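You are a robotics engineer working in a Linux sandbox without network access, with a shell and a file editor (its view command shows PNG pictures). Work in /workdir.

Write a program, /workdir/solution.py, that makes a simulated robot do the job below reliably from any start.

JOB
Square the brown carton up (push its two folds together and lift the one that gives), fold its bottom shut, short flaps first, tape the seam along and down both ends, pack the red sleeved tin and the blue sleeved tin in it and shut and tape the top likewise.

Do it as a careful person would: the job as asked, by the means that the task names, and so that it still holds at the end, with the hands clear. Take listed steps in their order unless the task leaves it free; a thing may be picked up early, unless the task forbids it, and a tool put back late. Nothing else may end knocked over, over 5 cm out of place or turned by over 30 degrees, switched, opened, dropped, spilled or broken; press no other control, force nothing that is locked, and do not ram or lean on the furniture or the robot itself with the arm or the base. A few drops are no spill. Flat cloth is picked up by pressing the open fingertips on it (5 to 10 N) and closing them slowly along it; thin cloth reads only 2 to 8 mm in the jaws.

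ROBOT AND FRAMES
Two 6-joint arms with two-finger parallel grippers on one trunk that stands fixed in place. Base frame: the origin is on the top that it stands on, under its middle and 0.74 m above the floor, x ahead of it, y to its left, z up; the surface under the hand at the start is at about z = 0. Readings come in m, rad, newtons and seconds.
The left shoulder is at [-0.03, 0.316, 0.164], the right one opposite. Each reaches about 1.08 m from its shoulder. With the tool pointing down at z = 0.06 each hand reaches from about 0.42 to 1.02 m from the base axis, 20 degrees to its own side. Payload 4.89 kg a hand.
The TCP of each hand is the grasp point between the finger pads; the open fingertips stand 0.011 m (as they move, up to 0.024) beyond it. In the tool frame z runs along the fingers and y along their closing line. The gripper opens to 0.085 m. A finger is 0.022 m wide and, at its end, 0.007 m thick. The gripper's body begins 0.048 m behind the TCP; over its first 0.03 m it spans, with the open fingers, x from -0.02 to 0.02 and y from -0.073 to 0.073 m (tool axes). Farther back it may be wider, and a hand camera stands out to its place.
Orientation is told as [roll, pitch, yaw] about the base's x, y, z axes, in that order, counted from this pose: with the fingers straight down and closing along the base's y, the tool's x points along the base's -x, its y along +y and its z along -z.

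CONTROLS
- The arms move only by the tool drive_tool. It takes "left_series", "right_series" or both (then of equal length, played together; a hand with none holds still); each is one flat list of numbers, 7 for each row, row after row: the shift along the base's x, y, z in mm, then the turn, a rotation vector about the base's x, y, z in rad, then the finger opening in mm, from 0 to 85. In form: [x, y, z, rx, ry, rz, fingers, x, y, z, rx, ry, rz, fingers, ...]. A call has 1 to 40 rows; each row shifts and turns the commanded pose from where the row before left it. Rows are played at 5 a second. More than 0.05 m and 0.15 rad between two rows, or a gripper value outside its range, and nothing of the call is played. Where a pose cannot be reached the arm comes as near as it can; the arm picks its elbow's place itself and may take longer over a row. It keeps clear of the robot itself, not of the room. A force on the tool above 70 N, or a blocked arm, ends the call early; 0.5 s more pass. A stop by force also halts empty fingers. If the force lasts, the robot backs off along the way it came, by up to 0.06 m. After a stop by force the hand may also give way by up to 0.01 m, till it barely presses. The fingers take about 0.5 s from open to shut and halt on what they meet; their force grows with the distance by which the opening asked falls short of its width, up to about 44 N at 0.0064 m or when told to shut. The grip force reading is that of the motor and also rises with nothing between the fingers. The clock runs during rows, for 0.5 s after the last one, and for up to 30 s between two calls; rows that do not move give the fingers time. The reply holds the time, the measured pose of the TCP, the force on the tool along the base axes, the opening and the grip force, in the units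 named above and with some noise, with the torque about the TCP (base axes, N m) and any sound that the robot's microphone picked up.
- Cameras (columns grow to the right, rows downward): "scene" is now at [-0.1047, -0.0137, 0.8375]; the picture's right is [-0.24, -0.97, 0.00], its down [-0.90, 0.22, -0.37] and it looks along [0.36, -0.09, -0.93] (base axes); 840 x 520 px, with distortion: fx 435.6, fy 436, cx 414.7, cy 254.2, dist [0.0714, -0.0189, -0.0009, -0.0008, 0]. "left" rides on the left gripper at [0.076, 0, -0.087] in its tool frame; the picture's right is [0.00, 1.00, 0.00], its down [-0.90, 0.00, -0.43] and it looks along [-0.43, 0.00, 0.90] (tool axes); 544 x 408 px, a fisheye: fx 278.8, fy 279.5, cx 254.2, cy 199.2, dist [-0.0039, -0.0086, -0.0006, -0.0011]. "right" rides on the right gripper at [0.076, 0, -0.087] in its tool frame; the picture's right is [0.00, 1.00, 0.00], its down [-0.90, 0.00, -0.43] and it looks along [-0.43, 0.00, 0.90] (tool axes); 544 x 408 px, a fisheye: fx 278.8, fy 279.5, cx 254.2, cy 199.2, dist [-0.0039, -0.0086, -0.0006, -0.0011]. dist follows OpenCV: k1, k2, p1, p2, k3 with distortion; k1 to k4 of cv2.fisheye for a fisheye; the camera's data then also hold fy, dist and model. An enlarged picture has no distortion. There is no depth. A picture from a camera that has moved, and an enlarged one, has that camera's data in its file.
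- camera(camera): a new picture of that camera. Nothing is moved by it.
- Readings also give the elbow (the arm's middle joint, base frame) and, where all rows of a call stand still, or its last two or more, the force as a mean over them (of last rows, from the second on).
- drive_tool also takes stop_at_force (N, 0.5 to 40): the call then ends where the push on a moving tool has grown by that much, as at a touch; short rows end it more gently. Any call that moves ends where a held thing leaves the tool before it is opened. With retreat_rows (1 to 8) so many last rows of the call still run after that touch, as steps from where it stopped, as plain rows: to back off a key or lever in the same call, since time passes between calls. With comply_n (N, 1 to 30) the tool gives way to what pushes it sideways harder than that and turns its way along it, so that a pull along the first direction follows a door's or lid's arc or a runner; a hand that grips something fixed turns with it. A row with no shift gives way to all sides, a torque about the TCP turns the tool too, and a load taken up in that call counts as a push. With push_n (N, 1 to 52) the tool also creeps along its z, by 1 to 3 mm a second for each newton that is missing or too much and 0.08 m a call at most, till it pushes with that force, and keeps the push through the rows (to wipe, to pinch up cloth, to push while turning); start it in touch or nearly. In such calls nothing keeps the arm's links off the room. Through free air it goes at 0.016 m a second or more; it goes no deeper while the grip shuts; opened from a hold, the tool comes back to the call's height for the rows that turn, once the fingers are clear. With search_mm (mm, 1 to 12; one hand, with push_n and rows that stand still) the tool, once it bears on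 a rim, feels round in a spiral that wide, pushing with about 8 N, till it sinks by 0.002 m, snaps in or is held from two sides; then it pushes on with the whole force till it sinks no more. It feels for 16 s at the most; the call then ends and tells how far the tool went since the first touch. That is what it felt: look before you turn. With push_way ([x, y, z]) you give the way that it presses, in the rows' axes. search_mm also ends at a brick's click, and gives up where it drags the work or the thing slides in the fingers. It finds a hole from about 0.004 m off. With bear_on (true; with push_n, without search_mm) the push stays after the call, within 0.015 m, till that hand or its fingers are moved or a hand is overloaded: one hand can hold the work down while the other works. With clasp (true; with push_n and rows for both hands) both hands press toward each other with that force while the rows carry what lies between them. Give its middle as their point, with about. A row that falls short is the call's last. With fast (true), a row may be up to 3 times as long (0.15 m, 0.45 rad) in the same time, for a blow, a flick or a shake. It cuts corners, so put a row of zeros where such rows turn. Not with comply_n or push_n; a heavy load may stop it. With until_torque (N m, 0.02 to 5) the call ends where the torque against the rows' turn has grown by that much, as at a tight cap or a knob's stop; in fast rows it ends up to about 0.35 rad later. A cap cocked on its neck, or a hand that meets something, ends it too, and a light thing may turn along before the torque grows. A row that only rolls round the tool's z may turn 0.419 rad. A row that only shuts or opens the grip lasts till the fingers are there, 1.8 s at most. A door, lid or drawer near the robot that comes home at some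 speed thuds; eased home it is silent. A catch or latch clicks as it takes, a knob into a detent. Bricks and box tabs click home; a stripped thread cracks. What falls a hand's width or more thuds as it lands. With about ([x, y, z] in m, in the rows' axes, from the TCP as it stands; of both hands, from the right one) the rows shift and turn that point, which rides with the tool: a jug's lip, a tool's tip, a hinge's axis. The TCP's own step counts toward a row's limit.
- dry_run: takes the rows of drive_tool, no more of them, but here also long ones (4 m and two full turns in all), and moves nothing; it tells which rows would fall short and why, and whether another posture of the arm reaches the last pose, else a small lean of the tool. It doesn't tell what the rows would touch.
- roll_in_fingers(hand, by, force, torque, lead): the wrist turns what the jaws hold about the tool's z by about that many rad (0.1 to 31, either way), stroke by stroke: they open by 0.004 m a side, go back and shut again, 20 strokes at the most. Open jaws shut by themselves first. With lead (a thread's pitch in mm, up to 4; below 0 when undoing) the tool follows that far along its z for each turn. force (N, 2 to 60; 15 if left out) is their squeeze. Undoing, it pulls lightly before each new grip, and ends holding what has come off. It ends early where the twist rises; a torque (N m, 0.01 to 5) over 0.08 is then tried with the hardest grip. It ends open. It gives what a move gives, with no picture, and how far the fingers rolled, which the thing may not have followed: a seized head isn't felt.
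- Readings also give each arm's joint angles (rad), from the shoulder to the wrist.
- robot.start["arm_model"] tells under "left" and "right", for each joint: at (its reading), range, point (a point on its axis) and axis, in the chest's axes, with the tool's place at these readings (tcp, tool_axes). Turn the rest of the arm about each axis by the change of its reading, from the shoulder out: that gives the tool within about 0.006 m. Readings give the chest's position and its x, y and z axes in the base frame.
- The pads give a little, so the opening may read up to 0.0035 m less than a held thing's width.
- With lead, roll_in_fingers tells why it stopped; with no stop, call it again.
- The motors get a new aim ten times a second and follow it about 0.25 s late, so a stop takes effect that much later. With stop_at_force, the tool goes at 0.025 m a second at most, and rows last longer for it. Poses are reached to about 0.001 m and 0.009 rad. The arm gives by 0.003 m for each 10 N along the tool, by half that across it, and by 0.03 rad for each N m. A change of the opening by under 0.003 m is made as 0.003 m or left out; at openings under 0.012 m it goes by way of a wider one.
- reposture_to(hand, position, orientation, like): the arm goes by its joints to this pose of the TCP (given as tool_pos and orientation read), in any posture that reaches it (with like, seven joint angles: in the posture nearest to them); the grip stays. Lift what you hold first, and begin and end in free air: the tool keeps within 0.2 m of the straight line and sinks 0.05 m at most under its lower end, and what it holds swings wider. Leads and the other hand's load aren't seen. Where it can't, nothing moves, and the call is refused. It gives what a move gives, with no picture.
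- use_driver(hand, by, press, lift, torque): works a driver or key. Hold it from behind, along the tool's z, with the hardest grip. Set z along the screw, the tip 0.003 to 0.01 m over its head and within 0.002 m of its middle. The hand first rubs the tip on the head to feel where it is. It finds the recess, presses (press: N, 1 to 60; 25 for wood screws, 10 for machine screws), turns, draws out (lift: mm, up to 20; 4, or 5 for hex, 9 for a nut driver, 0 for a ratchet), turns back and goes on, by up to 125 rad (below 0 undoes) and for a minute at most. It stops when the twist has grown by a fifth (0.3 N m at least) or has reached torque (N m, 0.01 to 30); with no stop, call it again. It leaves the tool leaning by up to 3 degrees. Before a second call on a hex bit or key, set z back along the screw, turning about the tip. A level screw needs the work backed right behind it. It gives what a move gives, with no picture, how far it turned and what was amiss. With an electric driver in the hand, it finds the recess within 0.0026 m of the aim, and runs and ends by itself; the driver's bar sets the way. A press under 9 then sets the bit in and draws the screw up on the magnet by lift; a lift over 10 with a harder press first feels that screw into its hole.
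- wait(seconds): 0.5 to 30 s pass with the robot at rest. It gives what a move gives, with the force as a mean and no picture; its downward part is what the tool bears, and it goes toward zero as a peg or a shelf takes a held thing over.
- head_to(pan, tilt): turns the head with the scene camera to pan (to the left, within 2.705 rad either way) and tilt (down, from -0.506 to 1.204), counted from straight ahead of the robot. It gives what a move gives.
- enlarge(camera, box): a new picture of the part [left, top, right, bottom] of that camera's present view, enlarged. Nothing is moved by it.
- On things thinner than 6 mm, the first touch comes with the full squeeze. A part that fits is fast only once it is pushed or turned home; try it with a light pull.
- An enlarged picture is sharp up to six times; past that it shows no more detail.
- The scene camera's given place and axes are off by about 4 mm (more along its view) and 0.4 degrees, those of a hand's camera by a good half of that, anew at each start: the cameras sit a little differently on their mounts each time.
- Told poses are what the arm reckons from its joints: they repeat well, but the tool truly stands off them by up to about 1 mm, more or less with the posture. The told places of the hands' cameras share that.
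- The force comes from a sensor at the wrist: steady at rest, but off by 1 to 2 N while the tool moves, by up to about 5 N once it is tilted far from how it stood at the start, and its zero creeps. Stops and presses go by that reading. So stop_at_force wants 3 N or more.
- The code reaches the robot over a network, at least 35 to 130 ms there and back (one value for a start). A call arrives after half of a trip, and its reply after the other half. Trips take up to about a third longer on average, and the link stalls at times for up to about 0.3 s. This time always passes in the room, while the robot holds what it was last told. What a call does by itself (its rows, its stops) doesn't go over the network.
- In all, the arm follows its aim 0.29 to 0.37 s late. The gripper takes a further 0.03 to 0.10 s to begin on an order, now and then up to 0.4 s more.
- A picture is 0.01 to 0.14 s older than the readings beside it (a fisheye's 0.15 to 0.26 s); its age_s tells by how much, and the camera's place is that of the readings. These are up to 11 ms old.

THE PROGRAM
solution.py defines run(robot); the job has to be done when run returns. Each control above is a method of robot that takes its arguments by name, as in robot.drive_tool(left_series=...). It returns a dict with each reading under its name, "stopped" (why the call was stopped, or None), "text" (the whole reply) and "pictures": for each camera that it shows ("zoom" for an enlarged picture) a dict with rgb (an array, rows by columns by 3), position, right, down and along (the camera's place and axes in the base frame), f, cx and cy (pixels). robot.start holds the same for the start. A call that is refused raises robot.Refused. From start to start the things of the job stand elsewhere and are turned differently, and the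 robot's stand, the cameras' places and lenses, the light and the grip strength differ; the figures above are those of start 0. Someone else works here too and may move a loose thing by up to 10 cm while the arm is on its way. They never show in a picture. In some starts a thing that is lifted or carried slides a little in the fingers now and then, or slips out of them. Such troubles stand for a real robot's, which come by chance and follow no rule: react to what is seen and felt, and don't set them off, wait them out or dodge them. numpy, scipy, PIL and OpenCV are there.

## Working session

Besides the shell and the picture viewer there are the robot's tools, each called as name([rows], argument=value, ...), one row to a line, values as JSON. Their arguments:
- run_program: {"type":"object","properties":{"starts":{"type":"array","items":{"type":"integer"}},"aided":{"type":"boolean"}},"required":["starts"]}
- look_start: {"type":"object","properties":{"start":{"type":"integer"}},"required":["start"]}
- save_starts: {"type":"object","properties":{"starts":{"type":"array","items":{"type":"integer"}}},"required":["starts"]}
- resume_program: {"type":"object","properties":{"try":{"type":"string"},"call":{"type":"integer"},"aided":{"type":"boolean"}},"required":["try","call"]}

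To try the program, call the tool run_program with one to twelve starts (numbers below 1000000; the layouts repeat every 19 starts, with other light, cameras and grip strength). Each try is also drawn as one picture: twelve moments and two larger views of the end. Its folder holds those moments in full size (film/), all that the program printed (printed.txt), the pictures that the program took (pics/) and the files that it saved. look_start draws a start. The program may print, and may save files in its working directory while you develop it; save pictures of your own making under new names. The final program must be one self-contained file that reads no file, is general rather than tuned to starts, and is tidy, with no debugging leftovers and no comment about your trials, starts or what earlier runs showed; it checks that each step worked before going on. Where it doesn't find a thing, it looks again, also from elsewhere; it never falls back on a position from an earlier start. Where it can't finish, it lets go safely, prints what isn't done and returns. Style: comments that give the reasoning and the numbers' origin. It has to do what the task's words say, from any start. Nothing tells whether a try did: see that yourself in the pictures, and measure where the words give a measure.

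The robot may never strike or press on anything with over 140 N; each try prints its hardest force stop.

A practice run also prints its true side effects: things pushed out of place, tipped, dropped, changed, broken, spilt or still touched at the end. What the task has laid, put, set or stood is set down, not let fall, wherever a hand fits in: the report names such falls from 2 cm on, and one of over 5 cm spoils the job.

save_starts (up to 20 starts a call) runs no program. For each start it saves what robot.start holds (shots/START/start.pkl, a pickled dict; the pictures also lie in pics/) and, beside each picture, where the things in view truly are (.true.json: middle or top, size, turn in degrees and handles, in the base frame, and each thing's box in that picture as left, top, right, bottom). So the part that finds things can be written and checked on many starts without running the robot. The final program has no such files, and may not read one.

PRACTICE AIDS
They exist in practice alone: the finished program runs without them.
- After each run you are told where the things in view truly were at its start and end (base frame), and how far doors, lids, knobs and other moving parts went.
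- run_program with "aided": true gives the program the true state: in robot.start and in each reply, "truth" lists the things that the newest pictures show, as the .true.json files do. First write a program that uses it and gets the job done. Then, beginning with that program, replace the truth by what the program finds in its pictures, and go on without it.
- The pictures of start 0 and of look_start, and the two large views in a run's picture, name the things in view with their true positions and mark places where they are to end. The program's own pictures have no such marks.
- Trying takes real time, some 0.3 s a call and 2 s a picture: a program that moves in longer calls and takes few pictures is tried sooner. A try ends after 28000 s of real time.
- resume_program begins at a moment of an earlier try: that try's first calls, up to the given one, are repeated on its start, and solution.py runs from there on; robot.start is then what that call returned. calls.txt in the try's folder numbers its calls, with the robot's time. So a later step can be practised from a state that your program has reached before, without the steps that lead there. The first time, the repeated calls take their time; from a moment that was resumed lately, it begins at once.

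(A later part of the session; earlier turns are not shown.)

resume_program(try="067_start41", call=238, aided=true)

```text
start 41: the program ran to its end; ended at 745 s after 45 calls; force stops 0; side effects: none; picture: runs/068_start41/film.png
truly, at the start (base frame, m): brown carton middle [0.202, -0.074, 0.002], turned -111.0 degrees; red sleeved tin middle [0.172, 0.115, 0.021], turned 73.0 degrees; brown carton inside top [0.16, -0.058, 0.079], turned -111.0 degrees; blue sleeved tin middle [0.394, 0.057, 0.021], turned -152.0 degrees; leaflet middle [0.596, -0.189, 0.133], turned -88.0 degrees; round pie tin middle [0.615, 0.155, 0.023], turned -90.0 degrees; round pie tin middle [0.62, 0.28, 0.023], turned -90.0 degrees; end handle middle [0.425, 0.257, 0.009], turned -90.0 degrees; end handle middle [0.425, 0.332, 0.009], turned -90.0 degrees; thumb nut middle [0.324, 0.245, 0.018], turned -90.0 degrees; tack pin middle [0.324, 0.3, 0.025], turned -90.0 degrees; round pie tin middle [0.62, -0.55, 0.023], turned -90.0 degrees; red tape gun middle [0.3, -0.508, 0.029], turned -11.0 degrees; tack pin middle [0.324, 0.345, 0.025], turned -90.0 degrees; thumb nut middle [0.281, 0.245, 0.018], turned -90.0 degrees; brown carton back top flap middle [0.231, -0.246, 0.011], turned to 0.0 degrees (shut 90.0, open 0.0)
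truly, at the end (base frame, m): brown carton middle [0.245, 0.049, 0.052], turned 43.0 degrees; red sleeved tin middle [0.352, -0.02, 0.028], turned 132.0 degrees; brown carton inside top [0.297, -0.007, 0.008], turned 43.0 degrees; blue sleeved tin middle [0.255, -0.017, 0.028], turned 134.0 degrees
truly, parts that move: brown carton back top flap turns from 90 (shut) to 0 (open) degrees: 0 at the start, 0 to 2 on the way, 0.5 at the end; brown carton left top flap turns from 90 (shut) to 0 (open) degrees: 0 at the start, 0 to 0.3 on the way, 0.2 at the end; brown carton front top flap turns from 90 (shut) to 0 (open) degrees: 0 at the start, -0.2 to 0.9 on the way, 0.4 at the end; brown carton left wall turns from 90 (shut) to 0 (open) degrees: 2 at the start, 2 to 135 on the way, 89.8 at the end; brown carton left bottom flap turns from 90 (shut) to 0 (open) degrees: 0 at the start, 0 to 117.5 on the way, 89.9 at the end; brown carton front bottom flap turns from 90 (shut) to 0 (open) degrees: 0 at the start, -0.6 to 90.3 on the way, 90.2 at the end; brown carton back wall turns from 90 (shut) to 0 (open) degrees: 178 at the start, 45 to 178 on the way, 90.2 at the end; brown carton back bottom flap turns from 90 (shut) to 0 (open) degrees: 0 at the start, -0.6 to 90.3 on the way, 90.1 at the end
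done
steps 8@238 9@257 real 86
```

```bash
cd /workdir; cut -c1-200 runs/068_start41/log.txt | grep -E 'pack|shove|TINS|TROUBLE|open:'
```

```text
STEP 8 pack the red tin real 0
242 pack:2207/pick:1849 t=638 |l p[131,124,82] F[-0.2,-0.1,1.6] M[0.01,-0.06,0.01] w85.3
243 pack:2207/pick:1850 t=641 |l p[121,124,32] F[-0.3,0.2,1.6] M[-0.02,-0.07,0.02] w85.3
245 pack:2207/lift:1859 t=644 |l p[121,124,82] F[-0.5,-0.4,-0.5] M[0.04,-0.05,-0.01] w57.1
246 pack:2208/travel:587 t=652 |l p[315,20,249] F[-0.7,-1.2,0.8] M[0.16,-0.07,0.03] w57.1
248 pack:2211 t=663 |l p[340,16,104] F[-0.3,-1.4,1.7] M[0.2,0.03,0.06] w57.1
249 pack:2212/lower:541 t=666 |l p[341,17,45] F[0.1,-1.0,1.0] M[0.14,0.06,0.05] w57.1
250 open:1864/grip:524 t=668 |l p[341,17,45] F[0.1,-0.9,1.6] M[0.11,0.07,0.05] w65.1
251 pack:2214 t=672 |l p[314,21,249] F[-0.2,0.1,1.0] M[-0.02,-0.01,-0.02] w65.1
  TINS IN {'red tin'} [('red ', [0.333, 0.003, 0.028], 139.0), ('blue', [0.466, 0.123, 0.021], -135.0)]
STEP 9 pack the blue tin real 38
258 shove:2219/travel:587 t=682 |l p[318,18,249] F[0.1,-0.4,1.6] M[0.05,0.03,0.02] w0.0
260 shove:2221 t=693 |l p[326,10,54] F[-0.9,-0.1,1.9] M[0.07,-0.04,0.01] w0.0
261 shove:2222 t=697 |l p[317,19,248] F[-0.4,0.0,0.7] M[-0.01,-0.06,-0.01] w0.0
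268 pack:2207/pick:1849 t=707 |l p[469,119,81] F[0.0,-0.3,1.8] M[0.06,0.03,0.01] w85.3
269 pack:2207/pick:1850 t=710 |l p[476,112,32] F[-0.6,-0.8,2.0] M[0.11,-0.05,0.04] w85.3
271 pack:2207/lift:1859 t=713 |l p[476,112,82] F[-0.5,-1.0,0.5] M[0.15,-0.06,0.04] w57.1
272 pack:2208/travel:587 t=718 |l p[272,-35,249] F[0.7,-0.3,1.0] M[0.04,0.1,0.0] w57.1
274 pack:2211 t=725 |l p[247,-31,105] F[-0.1,0.2,0.4] M[-0.05,-0.04,0.01] w57.1
275 pack:2212/lower:541 t=728 |l p[247,-31,46] F[-0.2,-0.1,0.5] M[0.01,-0.05,0.01] w57.1
276 open:1864/grip:524 t=730 |l p[247,-31,46] F[0.4,-0.5,1.8] M[0.05,-0.02,0.01] w65.1
277 pack:2214 t=734 |l p[272,-35,250] F[-0.9,-0.3,1.0] M[0.04,-0.12,0.02] w65.1
  TINS IN {'blue tin', 'red tin'} [('red ', [0.352, -0.02, 0.028], 132.0), ('blue', [0.255, -0.017, 0.028], 134.0)]
```

```bash
cd /workdir; python - <<'EOF'
exec(open('/tmp/ed1.py').read())
sub('e_job.py',"(0.02, 0.003, 5, 0.014)","(0.02, 0.001, 5, 0.014)")
EOF
cat > /tmp/x.py <<'EOF'
DROPS={'red tin':[(0.07,35,0)],'blue tin':[(0.08,-40,0),(0.1,0,30)]}
_lift=Job.lift
def _l(self,arm,name,grip):
    _lift(self,arm,name,grip)
    if DROPS.get(name) and SPY.step.endswith(name):
        h,a,b=DROPS[name].pop(0); p=raised(arm.aim,h)
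        self.cell.drive({arm:[p@pose(0*Z,turn(X,a)@turn(Y,b))]})
        load,arm.load=arm.load,NO_LOAD; self.cell.grip(arm,OPEN); self.cell.grip(arm,SHUT); arm.load=load
        raise Trouble('test drop')
Job.lift=_l
EOF
python dev/build.py dev 067_start41 8 last=10 /tmp/x.py
```

```text
resume 067_start41 call 238
```

resume_program(try="067_start41", call=238, aided=true)

```text
start 41: the program ran to its end; ended at 891 s after 160 calls; force stops 0; side effects: order tin red was dropped, not set down; red sleeved tin was let fall 10 cm into its place; picture: runs/069_start41/film.png
truly, at the start (base frame, m): brown carton middle [0.202, -0.074, 0.002], turned -111.0 degrees; red sleeved tin middle [0.172, 0.115, 0.021], turned 73.0 degrees; brown carton inside top [0.16, -0.058, 0.079], turned -111.0 degrees; blue sleeved tin middle [0.394, 0.057, 0.021], turned -152.0 degrees; leaflet middle [0.596, -0.189, 0.133], turned -88.0 degrees; round pie tin middle [0.615, 0.155, 0.023], turned -90.0 degrees; round pie tin middle [0.62, 0.28, 0.023], turned -90.0 degrees; end handle middle [0.425, 0.257, 0.009], turned -90.0 degrees; end handle middle [0.425, 0.332, 0.009], turned -90.0 degrees; thumb nut middle [0.324, 0.245, 0.018], turned -90.0 degrees; tack pin middle [0.324, 0.3, 0.025], turned -90.0 degrees; round pie tin middle [0.62, -0.55, 0.023], turned -90.0 degrees; red tape gun middle [0.3, -0.508, 0.029], turned -11.0 degrees; tack pin middle [0.324, 0.345, 0.025], turned -90.0 degrees; thumb nut middle [0.281, 0.245, 0.018], turned -90.0 degrees; brown carton back top flap middle [0.231, -0.246, 0.011], turned to 0.0 degrees (shut 90.0, open 0.0)
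truly, at the end (base frame, m): brown carton middle [0.237, 0.051, 0.052], turned 45.0 degrees; red sleeved tin middle [0.097, 0.179, 0.026], turned -125.0 degrees; brown carton inside top [0.292, -0.003, 0.008], turned 45.0 degrees; blue sleeved tin middle [0.466, 0.123, 0.021], turned -135.0 degrees
truly, parts that move: brown carton back top flap turns from 90 (shut) to 0 (open) degrees: 0 at the start, 0 to 0.7 on the way, 0.7 at the end; brown carton front top flap turns from 90 (shut) to 0 (open) degrees: 0.8 at the start, 0.8 to 0.8 on the way, 0.8 at the end; brown carton front bottom flap turns from 90 (shut) to 0 (open) degrees: 90.2 at the start, 90.2 to 90.2 on the way, 90.2 at the end; brown carton left top flap turns from 90 (shut) to 0 (open) degrees: 0.2 at the start, 0.2 to 0.2 on the way, 0.2 at the end; brown carton left wall turns from 90 (shut) to 0 (open) degrees: 89.8 at the start, 89.8 to 89.8 on the way, 89.8 at the end; brown carton left bottom flap turns from 90 (shut) to 0 (open) degrees: 89.9 at the start, 89.9 to 89.9 on the way, 89.9 at the end; brown carton right top flap turns from 90 (shut) to 0 (open) degrees: 1.1 at the start, 1.1 to 1.1 on the way, 1.1 at the end; brown carton right bottom flap turns from 90 (shut) to 0 (open) degrees: 89.9 at the start, 89.9 to 89.9 on the way, 89.9 at the end
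Letting go and looking again: test drop.
Letting go and looking again: the red tin is not where it was.
Letting go and looking again: the red tin is not where it was.
Letting go and looking again: the red tin is not where it was.
Letting go and looking again: the red tin is not where it was.
Letting go and looking again: the red tin is not where it was.
Letting go and looking again: the red tin is not where it was.
Letting go and looking again: the left arm has no room to work on the red tin.
Letting go and looking again: the red tin is not where it was.
Letting go and looking again: the red tin is not where it was.
Letting go and looking again: the left arm has no room to work on the red tin.
Letting go and looking again: the red tin is not where it was.
GAVE UP in 8 pack the red tin : it did not work in 6 tries [('accomplish', 2263)]
steps 8@238 real 206
```

```bash
cd /workdir; cut -c1-180 runs/069_start41/log.txt | grep -E '^(STEP|  )|STOP|H:' | grep -vE 'find_box|BOX'
```

```text
STEP 8 pack the red tin real 0
  rooms [33]
  !!TROUBLE ('test drop',) pack:2207 _l:2423
  TINS IN set() [('red ', [0.097, 0.179, 0.026], -125.0), ('blue', [0.466, 0.123, 0.021], -135.0)]
  find red tin (98 180 137.2) 0.46 true (97 179 -35.0)
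  rooms [38]
  find red tin (93 174 147.4) 0.36 true (97 179 -35.0)
  again red tin (94 171 138.3) 0.35 was (98 180 137.2) true (97 179 -35.0)
  !!TROUBLE ('the red tin is not where it was',) park_tins:1886 move_tin:1898 pick:1845 loose_thing:1221
  TINS IN set() [('red ', [0.097, 0.179, 0.026], -125.0), ('blue', [0.466, 0.123, 0.021], -135.0)]
  find red tin (98 180 137.2) 0.46 true (97 179 -35.0)
  rooms [38]
  find red tin (94 174 146.4) 0.36 true (97 179 -35.0)
  again red tin (94 171 138.3) 0.35 was (98 180 137.2) true (97 179 -35.0)
  !!TROUBLE ('the red tin is not where it was',) park_tins:1886 move_tin:1898 pick:1845 loose_thing:1221
  TINS IN set() [('red ', [0.097, 0.179, 0.026], -125.0), ('blue', [0.466, 0.123, 0.021], -135.0)]
  find red tin (98 180 137.4) 0.46 true (97 179 -35.0)
  rooms [36]
  find red tin (93 174 146.6) 0.36 true (97 179 -35.0)
  again red tin (96 172 135.4) 0.34 was (98 180 137.4) true (97 179 -35.0)
  !!TROUBLE ('the red tin is not where it was',) park_tins:1886 move_tin:1898 pick:1845 loose_thing:1221
  TINS IN set() [('red ', [0.097, 0.179, 0.026], -125.0), ('blue', [0.466, 0.123, 0.021], -135.0)]
  find red tin (102 185 143.7) 0.47 true (97 179 -35.0)
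  rooms [34]
  find red tin (94 174 146.2) 0.36 true (97 179 -35.0)
  again red tin (99 180 144.6) 0.34 was (102 185 143.7) true (97 179 -35.0)
  !!TROUBLE ('the red tin is not where it was',) park_tins:1886 move_tin:1898 pick:1845 loose_thing:1221
  TINS IN set() [('red ', [0.097, 0.179, 0.026], -125.0), ('blue', [0.466, 0.123, 0.021], -135.0)]
  find red tin (99 181 136.8) 0.46 true (97 179 -35.0)
  rooms [36]
  find red tin (93 174 146.3) 0.36 true (97 179 -35.0)
  again red tin (93 170 137.1) 0.34 was (99 181 136.8) true (97 179 -35.0)
  !!TROUBLE ('the red tin is not where it was',) park_tins:1886 move_tin:1898 pick:1845 loose_thing:1221
  TINS IN set() [('red ', [0.097, 0.179, 0.026], -125.0), ('blue', [0.466, 0.123, 0.021], -135.0)]
  find red tin (102 184 143.3) 0.47 true (97 179 -35.0)
  rooms [34]
  find red tin (94 174 145.9) 0.37 true (97 179 -35.0)
  again red tin (98 180 144.3) 0.33 was (102 184 143.3) true (97 179 -35.0)
  !!TROUBLE ('the red tin is not where it was',) park_tins:1886 move_tin:1898 pick:1845 loose_thing:1221
  TINS IN set() [('red ', [0.097, 0.179, 0.026], -125.0), ('blue', [0.466, 0.123, 0.021], -135.0)]
  find red tin (98 180 136.3) 0.46 true (97 179 -35.0)
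  !!TROUBLE ('the left arm has no room to work on the red tin',) pack:2207 pick:1842 choose:461
  find red tin (98 180 136.4) 0.46 true (97 179 -35.0)
  again red tin (102 184 143.7) 0.47 was (98 180 136.3) true (97 179 -35.0)
  rooms [10]
  find red tin (90 178 150.8) 0.36 true (97 179 -35.0)
  again red tin (90 179 154.9) 0.35 was (102 184 143.7) true (97 179 -35.0)
  !!TROUBLE ('the red tin is not where it was',) pack:2207 pick:1845 loose_thing:1221
  TINS IN set() [('red ', [0.097, 0.179, 0.026], -125.0), ('blue', [0.466, 0.123, 0.021], -135.0)]
  find red tin (101 184 143.1) 0.47 true (97 179 -35.0)
  rooms [9]
  find red tin (90 179 154.8) 0.35 true (97 179 -35.0)
  again red tin (90 179 155.0) 0.35 was (101 184 143.1) true (97 179 -35.0)
  !!TROUBLE ('the red tin is not where it was',) pack:2207 pick:1845 loose_thing:1221
  TINS IN set() [('red ', [0.097, 0.179, 0.026], -125.0), ('blue', [0.466, 0.123, 0.021], -135.0)]
  find red tin (98 180 137.6) 0.46 true (97 179 -35.0)
  !!TROUBLE ('the left arm has no room to work on the red tin',) pack:2207 pick:1842 choose:461
  find red tin (98 180 137.2) 0.46 true (97 179 -35.0)
  again red tin (102 184 143.7) 0.46 was (98 180 137.6) true (97 179 -35.0)
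  rooms [10]
  find red tin (90 179 154.9) 0.35 true (97 179 -35.0)
  again red tin (90 179 154.8) 0.35 was (102 184 143.7) true (97 179 -35.0)
  !!TROUBLE ('the red tin is not where it was',) pack:2207 pick:1845 loose_thing:1221
  TINS IN set() [('red ', [0.097, 0.179, 0.026], -125.0), ('blue', [0.466, 0.123, 0.021], -135.0)]
  find red tin (102 184 143.6) 0.47 true (97 179 -35.0)
  !!TROUBLE ('it did not work in 6 tries',) 
```

```bash
cd /workdir; grep -n "camera" runs/069_start41/log.txt | head -9 | cut -c1-90; grep -m3 '"red sleeved tin"' runs/069_start41/truth.jsonl | tail -1 | python -c "
import json,sys
l=json.loads(sys.stdin.read()); print([t for t in l['truth'] if 'sleeved' in t['name']])"; tail -1 runs/069_start41/truth.jsonl | python -c "
import json,sys
l=json.loads(sys.stdin.read()); print([t for t in l['truth'] if 'sleeved' in t['name']])"
```

```text
5:241 loose_thing:1219/hand_picture:1175 t=637 camera left
16:251 check_in_place:1809/glance:1141 t=653 camera scene
21:255 tins_in:1251/hand_picture:1175 t=666 camera left
24:257 look:1145/glance:1141 t=670 camera scene
28:259 look:1145/glance:1141 t=670 camera scene
33:262 loose_thing:1219/hand_picture:1175 t=677 camera left
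39:265 check_in_place:1809/glance:1141 t=681 camera scene
44:269 tins_in:1251/hand_picture:1175 t=688 camera left
47:271 look:1145/glance:1141 t=691 camera scene
[{'name': 'red sleeved tin', 'centre': [0.097, 0.179, 0.026], 'size': [0.057, 0.117, 0.042], 'yaw': -125.0, 'tilt': 79, 'foot_top_z': [-0.007, 0.058]}, {'name': 'blue sleeved tin', 'centre': [0.466, 0.123, 0.021], 'size': [0.057, 0.117, 0.042], 'yaw': -135.0, 'tilt': 0, 'foot_top_z': [0.0, 0.042]}]
[{'name': 'red sleeved tin', 'centre': [0.097, 0.179, 0.026], 'size': [0.057, 0.117, 0.042], 'yaw': -125.0, 'tilt': 79, 'foot_top_z': [-0.007, 0.058]}, {'name': 'blue sleeved tin', 'centre': [0.466, 0.123, 0.021], 'size': [0.057, 0.117, 0.042], 'yaw': -135.0, 'tilt': 0, 'foot_top_z': [0.0, 0.042]}]
```

```bash
cd /workdir; python dev/pics.py 069 3 420 241 262 259:190,300,350,420
```

```text
(no output)
```

View /workdir/v/a.png

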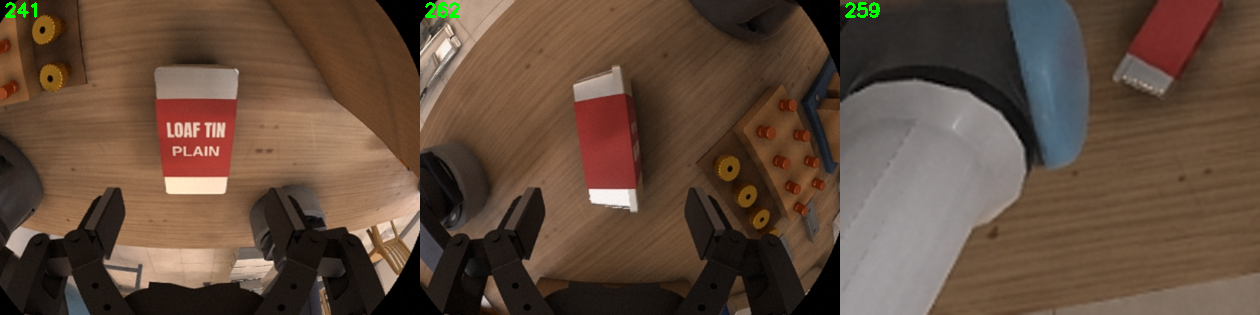

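```bash
cd /workdir; cat >> dev/see.py <<'EOF'
def logged(r):
    """(log entry, picture data) from replies.pkl"""
    r=sorted(glob.glob('/workdir/runs/%s*'%r))[-1]; L={}
    for l in open(r+'/truth.jsonl'): l=json.loads(l); L[l['call']]=l
    g=open(r+'/replies.pkl','rb')
    while True:
        try: k,name,rep=pickle.load(g)
        except EOFError: return
        if k in L and rep.get('pictures'): yield L[k],list(rep['pictures'].values())[0]
EOF
cat > /tmp/o1.py <<'EOF'
import sys; sys.path.insert(0,'/workdir/dev')
from see import *
from itertools import islice
X,Y,Z=S.X,S.Y,S.Z
def tin_outline(colour,width,height,length=0.0585):
    sleeve=0.0355; straight,joined,step_of=S.straight,S.joined,S.step_of
    return S.Outline(
        (step_of(colour, 1), joined(*[straight([s * sleeve, -width, height], [s * sleeve, width, height], s * X, 3) for s in (1, -1)])),
        (step_of(colour, 1), joined(*[straight([-sleeve, s * width, z], [sleeve, s * width, z], s * Y, 3) for s in (1, -1) for z in (0, height)])),
        (S.any_step, joined(*[straight([s * length, -width, height], [s * length, width, height], s * X, 2) for s in (1, -1)],
                          *[straight([e * sleeve, s * width, height], [e * length, s * width, height], s * Y, 1) for s in (1, -1) for e in (1, -1)])))
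P=[(l,picture_of(l,D)) for l,D in logged('069') if l['call'] in(241,257,259,262,271,273,276,)or 330<l['call']<400 and l['by'][-1] in('hand_picture',) and l['by'][-2]=='loose_thing']
for l,p in P:
    t=true_place(l,'red tin')
    if t is None: continue
    o=''
    for w,h,L in ((0.0285,0.042,0.0585),(0.021,0.05,0.0585),(0.021,0.05,0.054),(0.022,0.045,0.054),(0.024,0.045,0.054),(0.023,0.05,0.054)):
        f,s=tin_outline(S.RED,w,h,L).refine(p,t,0.004,(0.012,8)); d=S.table_place(S.inverse(t)@f); o+=' %.2f(%2.0f %2.0f %2.0f)'%(s,d[0]*1000,d[1]*1000,d[2])
    print(l['call'],l['cam'],o)
EOF
OMP_NUM_THREADS=1 python /tmp/o1.py
```

```text
241 left  0.55(-1  2 -0) 0.34( 4  7  1) 0.40( 4  7  1) 0.40( 2  8 -0) 0.37( 2 -3 -1) 0.39( 4  5  1)
257 scene  0.46( 1  7 -2) 0.48(-0 -4  0) 0.49(-0 -4  0) 0.50( 0 -3 -1) 0.51( 0 -4 -2) 0.50(-0 -6 -1)
259 scene  0.46( 1  7 -1) 0.48(-0 -5  1) 0.49(-0 -5  0) 0.50( 1 -5  5) 0.50( 0 -4 -1) 0.50(-0 -6 -1)
262 left  0.33( 1  1 -0) 0.47( 1 -4 -3) 0.50( 0 -4 -2) 0.48( 0 -4 -2) 0.45( 1 -3 -0) 0.48( 1 -3 -1)
271 scene  0.47( 1  7 -2) 0.48(-0 -4  0) 0.49( 0 -4  0) 0.50( 0 -3 -1) 0.50( 0 -5 -0) 0.50(-0 -6 -1)
273 scene  0.47( 1  7 -1) 0.48(-0 -3  0) 0.49( 0 -3 -1) 0.50( 0 -3 -1) 0.51( 0 -4 -1) 0.50(-0 -6 -1)
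276 left  0.33( 1  2 -2) 0.47( 1 -4 -3) 0.50( 1 -4 -3) 0.48( 1 -4 -2) 0.45( 0 -3 -1) 0.48( 1 -3 -1)
332 left  0.33( 1  2 -1) 0.46( 1 -5 -1) 0.50( 0 -5 -0) 0.47( 0 -5  0) 0.45( 0 -2 -1) 0.47( 1 -2 -1)
352 left  0.35(-5 -4  9) 0.40(-2 -0  1) 0.42(-1 -1 -0) 0.44(-3 -1  1) 0.40(-3 -1  3) 0.39(-2 -1  3)
366 left  0.34(-5 -4  9) 0.39(-2 -1  1) 0.42(-1 -1 -0) 0.44(-4 -1  1) 0.40(-4 -1  3) 0.39(-1  0 -0)
386 left  0.35(-5 -4  9) 0.40(-2 -1  0) 0.43(-1 -1 -0) 0.44(-4 -1  1) 0.40(-4 -1  3) 0.39(-2 -1  2)
```

```bash
cd /workdir; python - <<'EOF'
exec(open('/tmp/ed1.py').read())
f='d_see.py'
cut(f,'def tin_outline(colour):','HUB = np.array','''class TinOutline(Outline):
    """A sleeved tin, standing or else fallen on its side."""

    def __init__(self, colour):
        super().__init__(*self.edges(colour, *TIN[:2], 2 * TIN[2]))
        self.fallen = Outline(*self.edges(colour, 0.054, 0.0215, 0.048))   # it tapers, so these are means

    @staticmethod
    def edges(colour, length, width, height, sleeve=0.0355):
        """Of each side's upper and lower edge, one borders the sleeve's colour, whichever way it is seen."""
        return (
            (step_of(colour, 1), joined(*[straight([s * sleeve, -width, height], [s * sleeve, width, height], s * X, 3) for s in (1, -1)])),
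            (step_of(colour, 1), joined(*[straight([-sleeve, s * width, z], [sleeve, s * width, z], s * Y, 3) for s in (1, -1) for z in (0, height)])),
            (any_step, joined(*[straight([s * length, -width, height], [s * length, width, height], s * X, 2) for s in (1, -1)],
                              *[straight([e * sleeve, s * width, height], [e * length, s * width, height], s * Y, 1) for s in (1, -1) for e in (1, -1)])))

    def score(self, *where, **options):
        return np.maximum(super().score(*where, **options), self.fallen.score(*where, **options) - 0.015)


''')
sub(f,'"red tin": tin_outline(RED), "blue tin": tin_outline(BLUE / 1.5)','"red tin": TinOutline(RED), "blue tin": TinOutline(BLUE / 1.5)')
sub(f,'''        if score < FOUND:
            raise Trouble(f"the {name} is not where it was")''','''        if score < FAINT:
            raise Trouble(f"the {name} is not where it was")''')
sub(f,'''FOUND, PLAIN = 0.42, 0.52           # a loose thing's outline scores about 0.55 on it, and below 0.42 elsewhere
''','''FOUND, PLAIN = 0.42, 0.52           # a loose thing's outline scores about 0.55 on it, and below 0.42 elsewhere
FAINT = UNSEEN + 0.04               # enough where the thing is expected
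''')
EOF
ls shots | wc -l; ls dev; sed -n 1,40p dev/surv.py
```

```text
19
build.py
draw.py
kall.sh
kin.py
kmock.py
l.sh
lay.py
maps.py
mk.sh
mock.py
mont.py
pics.py
see.py
spy.py
stub.py
surv
surv.py
t.sh
tops.py
wall.py
xlib.py
# run the real survey offline on saved pictures -> /workdir/dev/surv/K.pkl
import sys; sys.path.insert(0,'/workdir/dev')
from see import *
import os,kmock
os.makedirs('/workdir/dev/surv',exist_ok=True)
def survey(r):
    k=int(r.split('start')[-1])%19; rob=kmock.Rob(k); rob.step=''; D=xlib.loadpic(sorted(glob.glob(r+'/pics/00[56]_scene.png'))[0])
    rob.head_to=lambda **kw: None; rob.camera=lambda camera: {'pictures':{'scene':D}}
    job=S.Job(rob); job.survey(); return k,job
if __name__=='__main__':
  for r in sorted(glob.glob('/workdir/runs/035*'))+sorted(glob.glob('/workdir/runs/038*')):
    if int(r.split('start')[-1])%19==2 or (sys.argv[1:] and str(int(r.split('start')[-1])%19) not in sys.argv[1:]): continue
    t0=time.time(); k,job=survey(r); th=lay.layout(k)[2]; o=''
    for n,tn,d in(('red tin','red sleeved tin',90),('blue tin','blue sleeved tin',90),('carton','brown carton',0),('gun','red tape gun',0)):
        e=S.table_place(job.places[n])-np.array(th[tn])-[0,0,d]; o+=' | %s (%.1f %.1f %.1f)'%(n,e[0]*1000,e[1]*1000,S.wrapped(e[2],180 if d else 360))
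    print(k,'%.1fs'%(time.time()-t0),o,len(job.cell.blocks['bench']),flush=True)
    pickle.dump((job.places,job.cell.blocks['bench'],job.cell.clutter),open('/workdir/dev/surv/%d.pkl'%k,'wb'))
```

```bash
cd /workdir; cat > /tmp/o2.py <<'EOF'
import sys; sys.path.insert(0,'/workdir/dev')
from see import *
import collections
out=collections.defaultdict(list)
for r in sys.argv[1:]:
    n=0
    for l,D in logged(r):
        if l['cam']=='zoom' or l['by'][-2] not in('look','loose_thing','views') and l['by'][-1]!='hand_picture': continue
        n+=1
        if l['cam']=='scene' and n%3: continue
        p=picture_of(l,D); places={k:np.array(v) for k,v in l['places'].items()}
        for name in S.TINS:
            t=true_place(l,name); q=S.without_gun(p,name,places)
            inbox=any(x['name']==name.replace(' ',' sleeved ') and x['centre'][2]>0.027 for x in l['truth'] or ())
            if inbox: continue
            f,s=S.find(q,name)
            if f is None: continue
            good=t is not None and S.apart(f,t)[0]<0.03
            if good:
                d=S.table_place(S.inverse(t)@f); e=(np.hypot(*d[:2])*1000,abs(S.wrapped(d[2],180))); out['good',l['cam']=='scene'].append((s,*e))
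                if s>0.42 and (e[0]>7 or e[1]>5): print(r,l['call'],l['cam'],l['by'][-2],name,'%.2f'%s,np.round(e,1))
                # what would be found were it not there
                q=S.copy(q); q.hide([[*t[:3,3],0.09]]); f,s=S.find(q,name)
            if f is not None:
                out['false',l['cam']=='scene'].append((s,0,0))
                if s>0.40: print('  false',r,l['call'],l['cam'],name,'%.2f'%s,mm(f))
for k,v in out.items(): print(k,len(v),np.percentile(v,[5,50,95,100],axis=0).T)
EOF
OMP_NUM_THREADS=1 timeout 560 python /tmp/o2.py 060_start76 067 > /tmp/a1.txt & OMP_NUM_THREADS=1 timeout 560 python /tmp/o2.py 060_start70 058_start43 058_start32 > /tmp/a2.txt; wait; cat /tmp/a1.txt /tmp/a2.txt
```

```text
  false 060_start76 53 scene blue tin 0.40 (174 394 55.8)
060_start76 97 scene look blue tin 0.53 [ 9.  85.2]
  false 060_start76 111 left red tin 0.41 (172 -528 62.1)
060_start76 127 scene look blue tin 0.53 [ 9.  86.4]
060_start76 311 scene look blue tin 0.48 [ 8.1 89. ]
060_start76 355 scene look blue tin 0.49 [16.1 80.8]
060_start76 379 scene look blue tin 0.50 [ 6.8 88.3]
060_start76 409 scene look blue tin 0.50 [ 6.5 87.6]
060_start76 430 scene look blue tin 0.45 [ 7.8 89.6]
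060_start76 452 scene look blue tin 0.45 [ 8.  89.7]
('good', False) 46 [[ 0.399  0.504  0.535  0.558]
 [ 1.103  2.78  16.592 16.856]
 [ 0.125  0.38  27.284 88.071]]
('false', False) 77 [[0.238 0.318 0.387 0.414]
 [0.    0.    0.    0.   ]
 [0.    0.    0.    0.   ]]
('good', True) 25 [[ 0.452  0.534  0.606  0.607]
 [ 0.758  1.478  9.004 16.115]
 [ 0.177  0.485 89.483 89.716]]
('false', True) 32 [[0.292 0.334 0.397 0.404]
 [0.    0.    0.    0.   ]
 [0.    0.    0.    0.   ]]
  false 058_start32 54 scene blue tin 0.41 (170 404 58.2)
  false 058_start32 98 scene blue tin 0.41 (175 396 56.5)
  false 058_start32 124 scene blue tin 0.41 (175 397 56.8)
  false 058_start32 282 scene blue tin 0.41 (170 404 57.8)
  false 058_start32 321 scene blue tin 0.41 (170 405 56.7)
  false 058_start32 360 scene blue tin 0.41 (172 406 58.5)
('good', False) 17 [[0.389 0.521 0.555 0.558]
 [1.355 2.372 6.665 8.154]
 [0.018 0.212 6.675 6.834]]
('good', True) 32 [[0.497 0.568 0.633 0.635]
 [0.904 1.58  2.903 3.006]
 [0.242 0.86  3.248 3.534]]
('false', True) 23 [[0.354 0.394 0.412 0.414]
 [0.    0.    0.    0.   ]
 [0.    0.    0.    0.   ]]
('false', False) 36 [[0.252 0.317 0.367 0.372]
 [0.    0.    0.    0.   ]
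 [0.    0.    0.    0.   ]]
```

```bash
cd /workdir; python - <<'EOF'
exec(open('/tmp/ed1.py').read())
f='d_see.py'
sub(f,"self.fallen.score(*where, **options) - 0.015)","self.fallen.score(*where, **options) - 0.025)   # the less likely")
sub(f,'''    # Half hidden, a tin also fits when turned on the spot, so that has to show plainly.
    place, score = far if far[1] > max(near[1], FOUND) + 0.03 and (far[1] > PLAIN or apart(far[0], old)[0] > 0.03) else near
''','''    # Half hidden, a tin also fits when turned on the spot, so only a hand's camera is believed in that.
    is_credible = apart(far[0], old)[0] > 0.03 or picture.model == "fisheye" or name not in TINS
    place, score = far if far[1] > max(near[1], FOUND) + 0.03 and is_credible else near
''')
sub(f,'''        return None, 0
''','''        return np.eye(4), 0
''')
cut(f,'''        places, pictures = {}, []
''','''    def survey(self):''','''        places, scores, pictures = {}, dict.fromkeys(sorted(names, key=lambda name: name != "gun"), FOUND), []
        for picture in self.views():
            pictures.append(picture)
            for name in scores:
                place, score = find(without_gun(picture, name, {**known, **places}), name) if scores[name] < SURE else (None, 0)
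                if score > scores[name]:
                    places[name], scores[name] = place, score
            if min(scores.values()) > SURE:
                break
        if len(places) < len(names):
            raise Trouble("could not find the " + " and the ".join(sorted(set(names) - set(places))))
        return places, pictures

''')
cut(f,"FOUND, PLAIN = 0.42","BOX_FOUND, BOX_PLAIN =",'''# A loose thing's outline scores about 0.55 on it, and below 0.42 elsewhere. FAINT will do where it is expected.
FAINT, FOUND, SURE, PLAIN = UNSEEN + 0.04, 0.42, 0.46, 0.52
''')
EOF
grep -n "is None" dev/spy.py | head -3; sed -n 30,100p dev/kmock.py | grep -n "find\|eyes" | head; cat > /tmp/o3.py <<'EOF'
import sys; sys.path.insert(0,'/workdir/dev')
from see import *
import os
for r in sorted(glob.glob('/workdir/runs/035*'))+sorted(glob.glob('/workdir/runs/038*')):
    D=xlib.loadpic(sorted(glob.glob(r+'/pics/00[56]_scene.png'))[0]); p=S.Picture(D,np.vstack([S.POST_BALLS]+[S.Arm(h).body(S.FOLDED_BACK,0.085,S.NO_LOAD)[0]+[0,0,0,0.012] for h in('left','right')]))
    pl={}; o=''
    for n in S.OUTLINES:
        pl[n],s=S.find(S.without_gun(p,n,pl),n); o+=' %s %.2f'%(n,s)
    print(r[-7:],o,flush=True)
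EOF
OMP_NUM_THREADS=1 python /tmp/o3.py
```

```text
27:                with open('truth.jsonl','a') as g: g.write(_json.dumps({'call':s.n,'cam':kw['camera'] if name=='camera' else 'zoom','truth':r.get('truth'),'q':[a.joints.tolist() for a in s.cell.arms],'w':[float(a.width) for a in s.cell.arms],'corr':s.job.eyes.mount.tolist(),'box':None if s.job.box is None else _bx(s.job.box),'shapes':[_bx(b) for b in s.job.shapes],'by':[x.name for x in _tb.extract_stack()][-6:-1],'held':{k:(v[0],v[1].tolist()) for k,v in s.job.held.items()},'places':{n:p.tolist() for n,p in s.job.places.items()},'step':s.step})+'\n')
40:    t=spy.new.get(n); return '-' if t is None else _mm(on_table(*t['centre'][:2],t['yaw']+d))
48:    r=_find(picture,name,near); log('  find',name,'-' if r[0] is None else _mm(r[0]),'%.2f'%r[1],'true',_true(SPY,name)); return r
start19  gun 0.56 red tin 0.59 blue tin 0.54 carton 0.48
start20  gun 0.61 red tin 0.50 blue tin 0.50 carton 0.56
start21  gun 0.54 red tin 0.49 blue tin 0.50 carton 0.59
start22  gun 0.60 red tin 0.57 blue tin 0.49 carton 0.51
start23  gun 0.55 red tin 0.56 blue tin 0.59 carton 0.53
start24  gun 0.56 red tin 0.53 blue tin 0.56 carton 0.66
start25  gun 0.50 red tin 0.55 blue tin 0.51 carton 0.55
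start10  gun 0.61 red tin 0.53 blue tin 0.62 carton 0.57
start11  gun 0.57 red tin 0.54 blue tin 0.58 carton 0.50
start12  gun 0.57 red tin 0.57 blue tin 0.54 carton 0.53
start13  gun 0.55 red tin 0.54 blue tin 0.55 carton 0.53
start14  gun 0.57 red tin 0.55 blue tin 0.56 carton 0.52
start15  gun 0.58 red tin 0.55 blue tin 0.62 carton 0.53
start16  gun 0.57 red tin 0.58 blue tin 0.50 carton 0.52
start17  gun 0.58 red tin 0.65 blue tin 0.50 carton 0.48
start18  gun 0.56 red tin 0.54 blue tin 0.52 carton 0.54
_start7  gun 0.55 red tin 0.60 blue tin 0.50 carton 0.55
_start8  gun 0.56 red tin 0.54 blue tin 0.52 carton 0.49
_start9  gun 0.58 red tin 0.62 blue tin 0.50 carton 0.55
```

```bash
cd /workdir; python dev/build.py dev 067_start41 8 last=10 /tmp/x.py
```

```text
resume 067_start41 call 238
```

resume_program(try="067_start41", call=238, aided=true)

```text
start 41: the program ran to its end; ended at 1075 s after 248 calls; force stops 0; side effects: none; picture: runs/070_start41/film.png
truly, at the start (base frame, m): brown carton middle [0.202, -0.074, 0.002], turned -111.0 degrees; red sleeved tin middle [0.172, 0.115, 0.021], turned 73.0 degrees; brown carton inside top [0.16, -0.058, 0.079], turned -111.0 degrees; blue sleeved tin middle [0.394, 0.057, 0.021], turned -152.0 degrees; leaflet middle [0.596, -0.189, 0.133], turned -88.0 degrees; round pie tin middle [0.615, 0.155, 0.023], turned -90.0 degrees; round pie tin middle [0.62, 0.28, 0.023], turned -90.0 degrees; end handle middle [0.425, 0.257, 0.009], turned -90.0 degrees; end handle middle [0.425, 0.332, 0.009], turned -90.0 degrees; thumb nut middle [0.324, 0.245, 0.018], turned -90.0 degrees; tack pin middle [0.324, 0.3, 0.025], turned -90.0 degrees; round pie tin middle [0.62, -0.55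, 0.023], turned -90.0 degrees; red tape gun middle [0.3, -0.508, 0.029], turned -11.0 degrees; tack pin middle [0.324, 0.345, 0.025], turned -90.0 degrees; thumb nut middle [0.281, 0.245, 0.018], turned -90.0 degrees; brown carton back top flap middle [0.231, -0.246, 0.011], turned to 0.0 degrees (shut 90.0, open 0.0)
truly, at the end (base frame, m): brown carton middle [0.238, 0.051, 0.052], turned 45.0 degrees; red sleeved tin middle [0.349, -0.01, 0.028], turned -44.0 degrees; brown carton inside top [0.292, -0.003, 0.008], turned 45.0 degrees; blue sleeved tin middle [0.248, -0.009, 0.033], turned 140.0 degrees
truly, parts that move: brown carton back top flap turns from 90 (shut) to 0 (open) degrees: 0 at the start, 0 to 0.7 on the way, 0.7 at the end; brown carton front top flap turns from 90 (shut) to 0 (open) degrees: 0.8 at the start, 0.4 to 0.8 on the way, 0.4 at the end; brown carton front bottom flap turns from 90 (shut) to 0 (open) degrees: 90.2 at the start, 90.2 to 90.2 on the way, 90.2 at the end; brown carton left top flap turns from 90 (shut) to 0 (open) degrees: 0.2 at the start, 0.2 to 0.2 on the way, 0.2 at the end; brown carton left wall turns from 90 (shut) to 0 (open) degrees: 89.8 at the start, 89.8 to 89.8 on the way, 89.8 at the end; brown carton left bottom flap turns from 90 (shut) to 0 (open) degrees: 89.9 at the start, 89.9 to 89.9 on the way, 89.9 at the end; brown carton right top flap turns from 90 (shut) to 0 (open) degrees: 1.1 at the start, 1.1 to 1.1 on the way, 1.1 at the end; brown carton right bottom flap turns from 90 (shut) to 0 (open) degrees: 89.9 at the start, 89.9 to 89.9 on the way, 89.9 at the end
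Letting go and looking again: test drop.
Letting go and looking again: the red tin is not where it was.
Letting go and looking again: the red tin is not where it was.
Letting go and looking again: the red tin is not where it was.
Letting go and looking again: the red tin is not where it was.
Letting go and looking again: the red tin is not where it was.
Letting go and looking again: the red tin is not where it was.
Letting go and looking again: test drop.
Letting go and looking again: test drop.
done
steps 8@238 9@411 real 341
```

```bash
cd /workdir; cut -c1-180 runs/070_start41/log.txt | grep -E '^(STEP|  )|STOP|H:' | grep -vE 'find_box|BOX|rooms'
```

```text
STEP 8 pack the red tin real 0
  !!TROUBLE ('test drop',) pack:2221 _l:2437
  TINS IN set() [('red ', [0.136, 0.218, 0.021], 40.0), ('blue', [0.466, 0.123, 0.021], -135.0)]
  find red tin (133 210 34.8) 0.44 true (136 218 130.0)
  find red tin (134 208 44.2) 0.45 true (136 218 130.0)
  find red tin (135 206 37.8) 0.47 true (136 218 130.0)
  find red tin (136 219 131.1) 0.42 true (136 218 130.0)
  again red tin (150 221 34.2) 0.28 was (135 206 37.8) true (136 218 130.0)
  !!TROUBLE ('the red tin is not where it was',) park_tins:1900 move_tin:1912 pick:1859 loose_thing:1235
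  TINS IN set() [('red ', [0.136, 0.218, 0.021], 40.0), ('blue', [0.466, 0.123, 0.021], -135.0)]
  find red tin (134 210 45.6) 0.44 true (136 218 130.0)
  find red tin (134 209 44.6) 0.45 true (136 218 130.0)
  find red tin (134 206 35.8) 0.47 true (136 218 130.0)
  find red tin (132 216 132.3) 0.40 true (136 218 130.0)
  again red tin (147 212 35.4) 0.25 was (134 206 35.8) true (136 218 130.0)
  !!TROUBLE ('the red tin is not where it was',) park_tins:1900 move_tin:1912 pick:1859 loose_thing:1235
  TINS IN set() [('red ', [0.136, 0.218, 0.021], 40.0), ('blue', [0.466, 0.123, 0.021], -135.0)]
  find red tin (132 209 31.7) 0.43 true (136 218 130.0)
  find red tin (134 208 45.5) 0.45 true (136 218 130.0)
  find red tin (135 206 38.6) 0.47 true (136 218 130.0)
  find red tin (136 220 131.7) 0.42 true (136 218 130.0)
  again red tin (150 222 37.0) 0.28 was (135 206 38.6) true (136 218 130.0)
  !!TROUBLE ('the red tin is not where it was',) park_tins:1900 move_tin:1912 pick:1859 loose_thing:1235
  TINS IN set() [('red ', [0.136, 0.218, 0.021], 40.0), ('blue', [0.466, 0.123, 0.021], -135.0)]
  find red tin (132 210 34.4) 0.44 true (136 218 130.0)
  find red tin (134 208 44.1) 0.45 true (136 218 130.0)
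  find red tin (134 205 36.9) 0.47 true (136 218 130.0)
  find red tin (136 219 131.7) 0.42 true (136 218 130.0)
  again red tin (132 205 43.7) 0.21 was (134 205 36.9) true (136 218 130.0)
  !!TROUBLE ('the red tin is not where it was',) park_tins:1900 move_tin:1912 pick:1859 loose_thing:1235
  TINS IN set() [('red ', [0.136, 0.218, 0.021], 40.0), ('blue', [0.466, 0.123, 0.021], -135.0)]
  find red tin (131 210 34.3) 0.44 true (136 218 130.0)
  find red tin (133 208 42.8) 0.45 true (136 218 130.0)
  find red tin (135 206 38.0) 0.47 true (136 218 130.0)
  find red tin (136 220 131.5) 0.43 true (136 218 130.0)
  again red tin (153 216 35.2) 0.27 was (135 206 38.0) true (136 218 130.0)
  !!TROUBLE ('the red tin is not where it was',) park_tins:1900 move_tin:1912 pick:1859 loose_thing:1235
  TINS IN set() [('red ', [0.136, 0.218, 0.021], 40.0), ('blue', [0.466, 0.123, 0.021], -135.0)]
  find red tin (135 210 46.0) 0.44 true (136 218 130.0)
  find red tin (134 209 43.3) 0.45 true (136 218 130.0)
  find red tin (134 207 40.3) 0.46 true (136 218 130.0)
  find red tin (136 220 131.6) 0.43 true (136 218 130.0)
  again red tin (133 207 44.0) 0.22 was (134 207 40.3) true (136 218 130.0)
  !!TROUBLE ('the red tin is not where it was',) park_tins:1900 move_tin:1912 pick:1859 loose_thing:1235
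  TINS IN set() [('red ', [0.136, 0.218, 0.021], 40.0), ('blue', [0.466, 0.123, 0.021], -135.0)]
  find red tin (134 208 43.2) 0.43 true (136 218 130.0)
  find red tin (134 208 44.6) 0.45 true (136 218 130.0)
  find red tin (134 208 39.2) 0.45 true (136 218 130.0)
  find red tin (322 -243 28.4) 0.32 true (136 218 130.0)
  find red tin (307 -242 13.7) 0.32 true (136 218 130.0)
  find red tin (335 -273 163.2) 0.39 true (136 218 130.0)
  find red tin (135 210 130.1) 0.51 true (136 218 130.0)
  find red tin (139 216 129.9) 0.42 true (136 218 130.0)
  again red tin (139 216 129.9) 0.42 was (135 210 130.1) true (136 218 130.0)
  TINS IN {'red tin'} [('red ', [0.334, 0.004, 0.028], -44.0), ('blue', [0.466, 0.123, 0.021], -135.0)]
STEP 9 pack the blue tin real 237
  find blue tin (465 122 134.8) 0.52 true (466 123 -45.0)
  !!TROUBLE ('test drop',) pack:2221 _l:2437
  TINS IN {'red tin'} [('red ', [0.349, -0.01, 0.028], -44.0), ('blue', [0.492, 0.17, 0.026], -140.0)]
  find blue tin (494 170 131.9) 0.46 true (492 170 -50.0)
  find blue tin (495 172 134.1) 0.47 true (492 170 -50.0)
  find blue tin (495 170 132.7) 0.46 true (492 170 -50.0)
  again blue tin (494 170 132.5) 0.46 was (495 172 134.1) true (492 170 -50.0)
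  find blue tin (490 166 128.4) 0.41 true (492 170 -50.0)
  again blue tin (490 166 128.5) 0.41 was (494 170 132.5) true (492 170 -50.0)
  !!TROUBLE ('test drop',) pack:2221 _l:2437
  TINS IN {'red tin'} [('red ', [0.349, -0.01, 0.028], -44.0), ('blue', [0.467, 0.158, 0.026], -153.0)]
  find blue tin (468 158 117.5) 0.46 true (467 158 -63.0)
  find blue tin (468 158 116.7) 0.46 true (467 158 -63.0)
  again blue tin (468 158 117.2) 0.46 was (468 158 117.5) true (467 158 -63.0)
  find blue tin (464 155 115.7) 0.39 true (467 158 -63.0)
  again blue tin (464 155 115.8) 0.39 was (468 158 117.2) true (467 158 -63.0)
  TINS IN {'red tin', 'blue tin'} [('red ', [0.349, -0.01, 0.028], -44.0), ('blue', [0.248, -0.009, 0.033], 140.0)]
```

```bash
cd /workdir; c=$(grep "loose_thing" runs/070_start41/log.txt | grep camera | cut -d' ' -f1 | tr '\n' ' '); echo $c; s=$(grep -B1 "find red tin (133 210 34.8)" runs/070_start41/log.txt | head -1 | cut -d' ' -f1); set -- $c; python dev/pics.py 070 3 420 $s:150,240,400,430 $2 $8 ${10} ${11} $(grep "tins_in" runs/070_start41/log.txt | grep camera | tail -1 | cut -d' ' -f1)
```

```text
241 266 285 304 323 342 361 394 421 447 470
```

View /workdir/v/a.png

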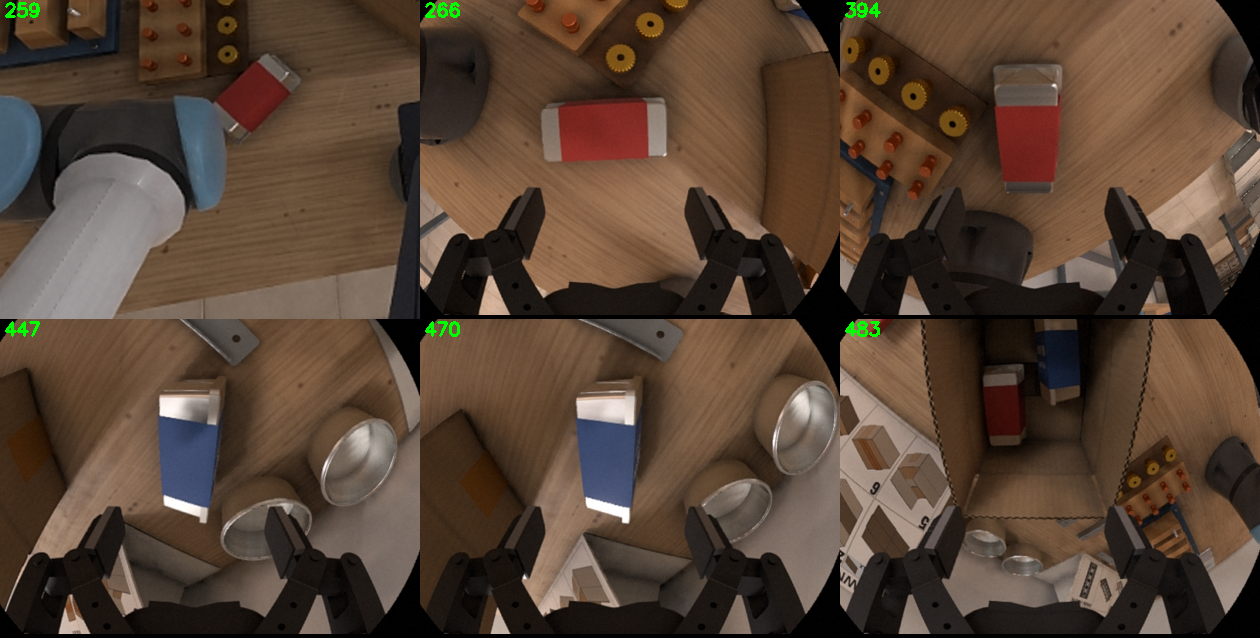

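```bash
cd /workdir; cat > /tmp/o1.py <<'EOF'
import sys; sys.path.insert(0,'/workdir/dev')
from see import *
P=[(l,picture_of(l,D),'red tin') for l,D in logged('069') if l['call'] in(259,262,352)]+[(l,picture_of(l,D),'red tin' if l['call']<400 else 'blue tin') for l,D in logged('070') if l['call'] in(259,266,394,447,470)]
P+=[(l,picture_of(l,D),'blue tin') for l,D in logged('070') if 430<l['call']<445 and l['by'][-2]=='look'][-1:]
print([(l['call'],l['cam']) for l,p,n in P])
R=[]
for L,w,h,sl in S.product((0.051,0.054),(0.02,0.0215,0.023),(0.042,0.045,0.048),(0.0355,)):
    o=[];e=[]
    for l,p,n in P:
        t=true_place(l,n); f,s=S.Outline(*S.TinOutline.edges(S.RED if n=='red tin' else S.BLUE/1.5,L,w,h,sl)).refine(p,t,0.004,(0.012,8)); o.append(s); e.append(S.apart(f,t)[0]*1000)
    R.append((min(o)+np.mean(o),L,w,h,np.round(o,2),np.round(e)))
for r in sorted(R,key=lambda r:-r[0])[:6]: print(*r[1:])
EOF
OMP_NUM_THREADS=1 python /tmp/o1.py
```

```text
[(259, 'scene'), (262, 'left'), (352, 'left'), (259, 'scene'), (266, 'left'), (394, 'left'), (447, 'left'), (470, 'left'), (443, 'scene')]
0.051 0.023 0.042 [0.5  0.45 0.43 0.43 0.56 0.54 0.42 0.42 0.49] [3. 4. 2. 3. 2. 2. 5. 5. 5.]
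0.054 0.023 0.042 [0.51 0.47 0.44 0.43 0.52 0.5  0.42 0.42 0.5 ] [2. 4. 5. 3. 1. 2. 7. 7. 6.]
0.051 0.0215 0.048 [0.49 0.49 0.42 0.44 0.52 0.51 0.42 0.42 0.48] [5. 4. 1. 5. 1. 4. 5. 4. 2.]
0.054 0.0215 0.045 [0.51 0.48 0.45 0.43 0.45 0.46 0.44 0.42 0.49] [5. 4. 4. 4. 0. 2. 6. 6. 5.]
0.054 0.0215 0.042 [0.51 0.47 0.44 0.43 0.48 0.47 0.43 0.42 0.5 ] [1. 5. 5. 4. 1. 2. 7. 7. 6.]
0.051 0.0215 0.045 [0.49 0.46 0.43 0.43 0.53 0.52 0.41 0.41 0.48] [3. 5. 2. 4. 1. 2. 6. 5. 4.]
```

```bash
cd /workdir; python - <<'EOF'
exec(open('/tmp/ed1.py').read())
f='d_see.py'
sub(f,"self.edges(colour, 0.054, 0.0215, 0.048))   # it tapers, so these are means","self.edges(colour, 0.052, 0.022, 0.045))   # it tapers, so both show about this face")
sub(f,"standing or else fallen on its side.","standing, or else fallen on its side or its top.")
sub(f,"- 0.025)   # the less likely","- 0.015)   # the less likely")
cut(f,"    # Half hidden, a tin also fits","    return place @ on_table(0, 0, 180",'''    if picture.model == "fisheye":
        is_credible = far[1] > FAINT
    else:   # from afar and half hidden, a tin also fits when turned on the spot
        is_credible = far[1] > FOUND + 0.03 and (name not in TINS or apart(far[0], old)[0] > 0.03)
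    place, score = far if is_credible and far[1] > near[1] + 0.03 else near
''')
EOF
python dev/build.py dev; cp -r src /tmp/src_071
```

```text
(no output)
```

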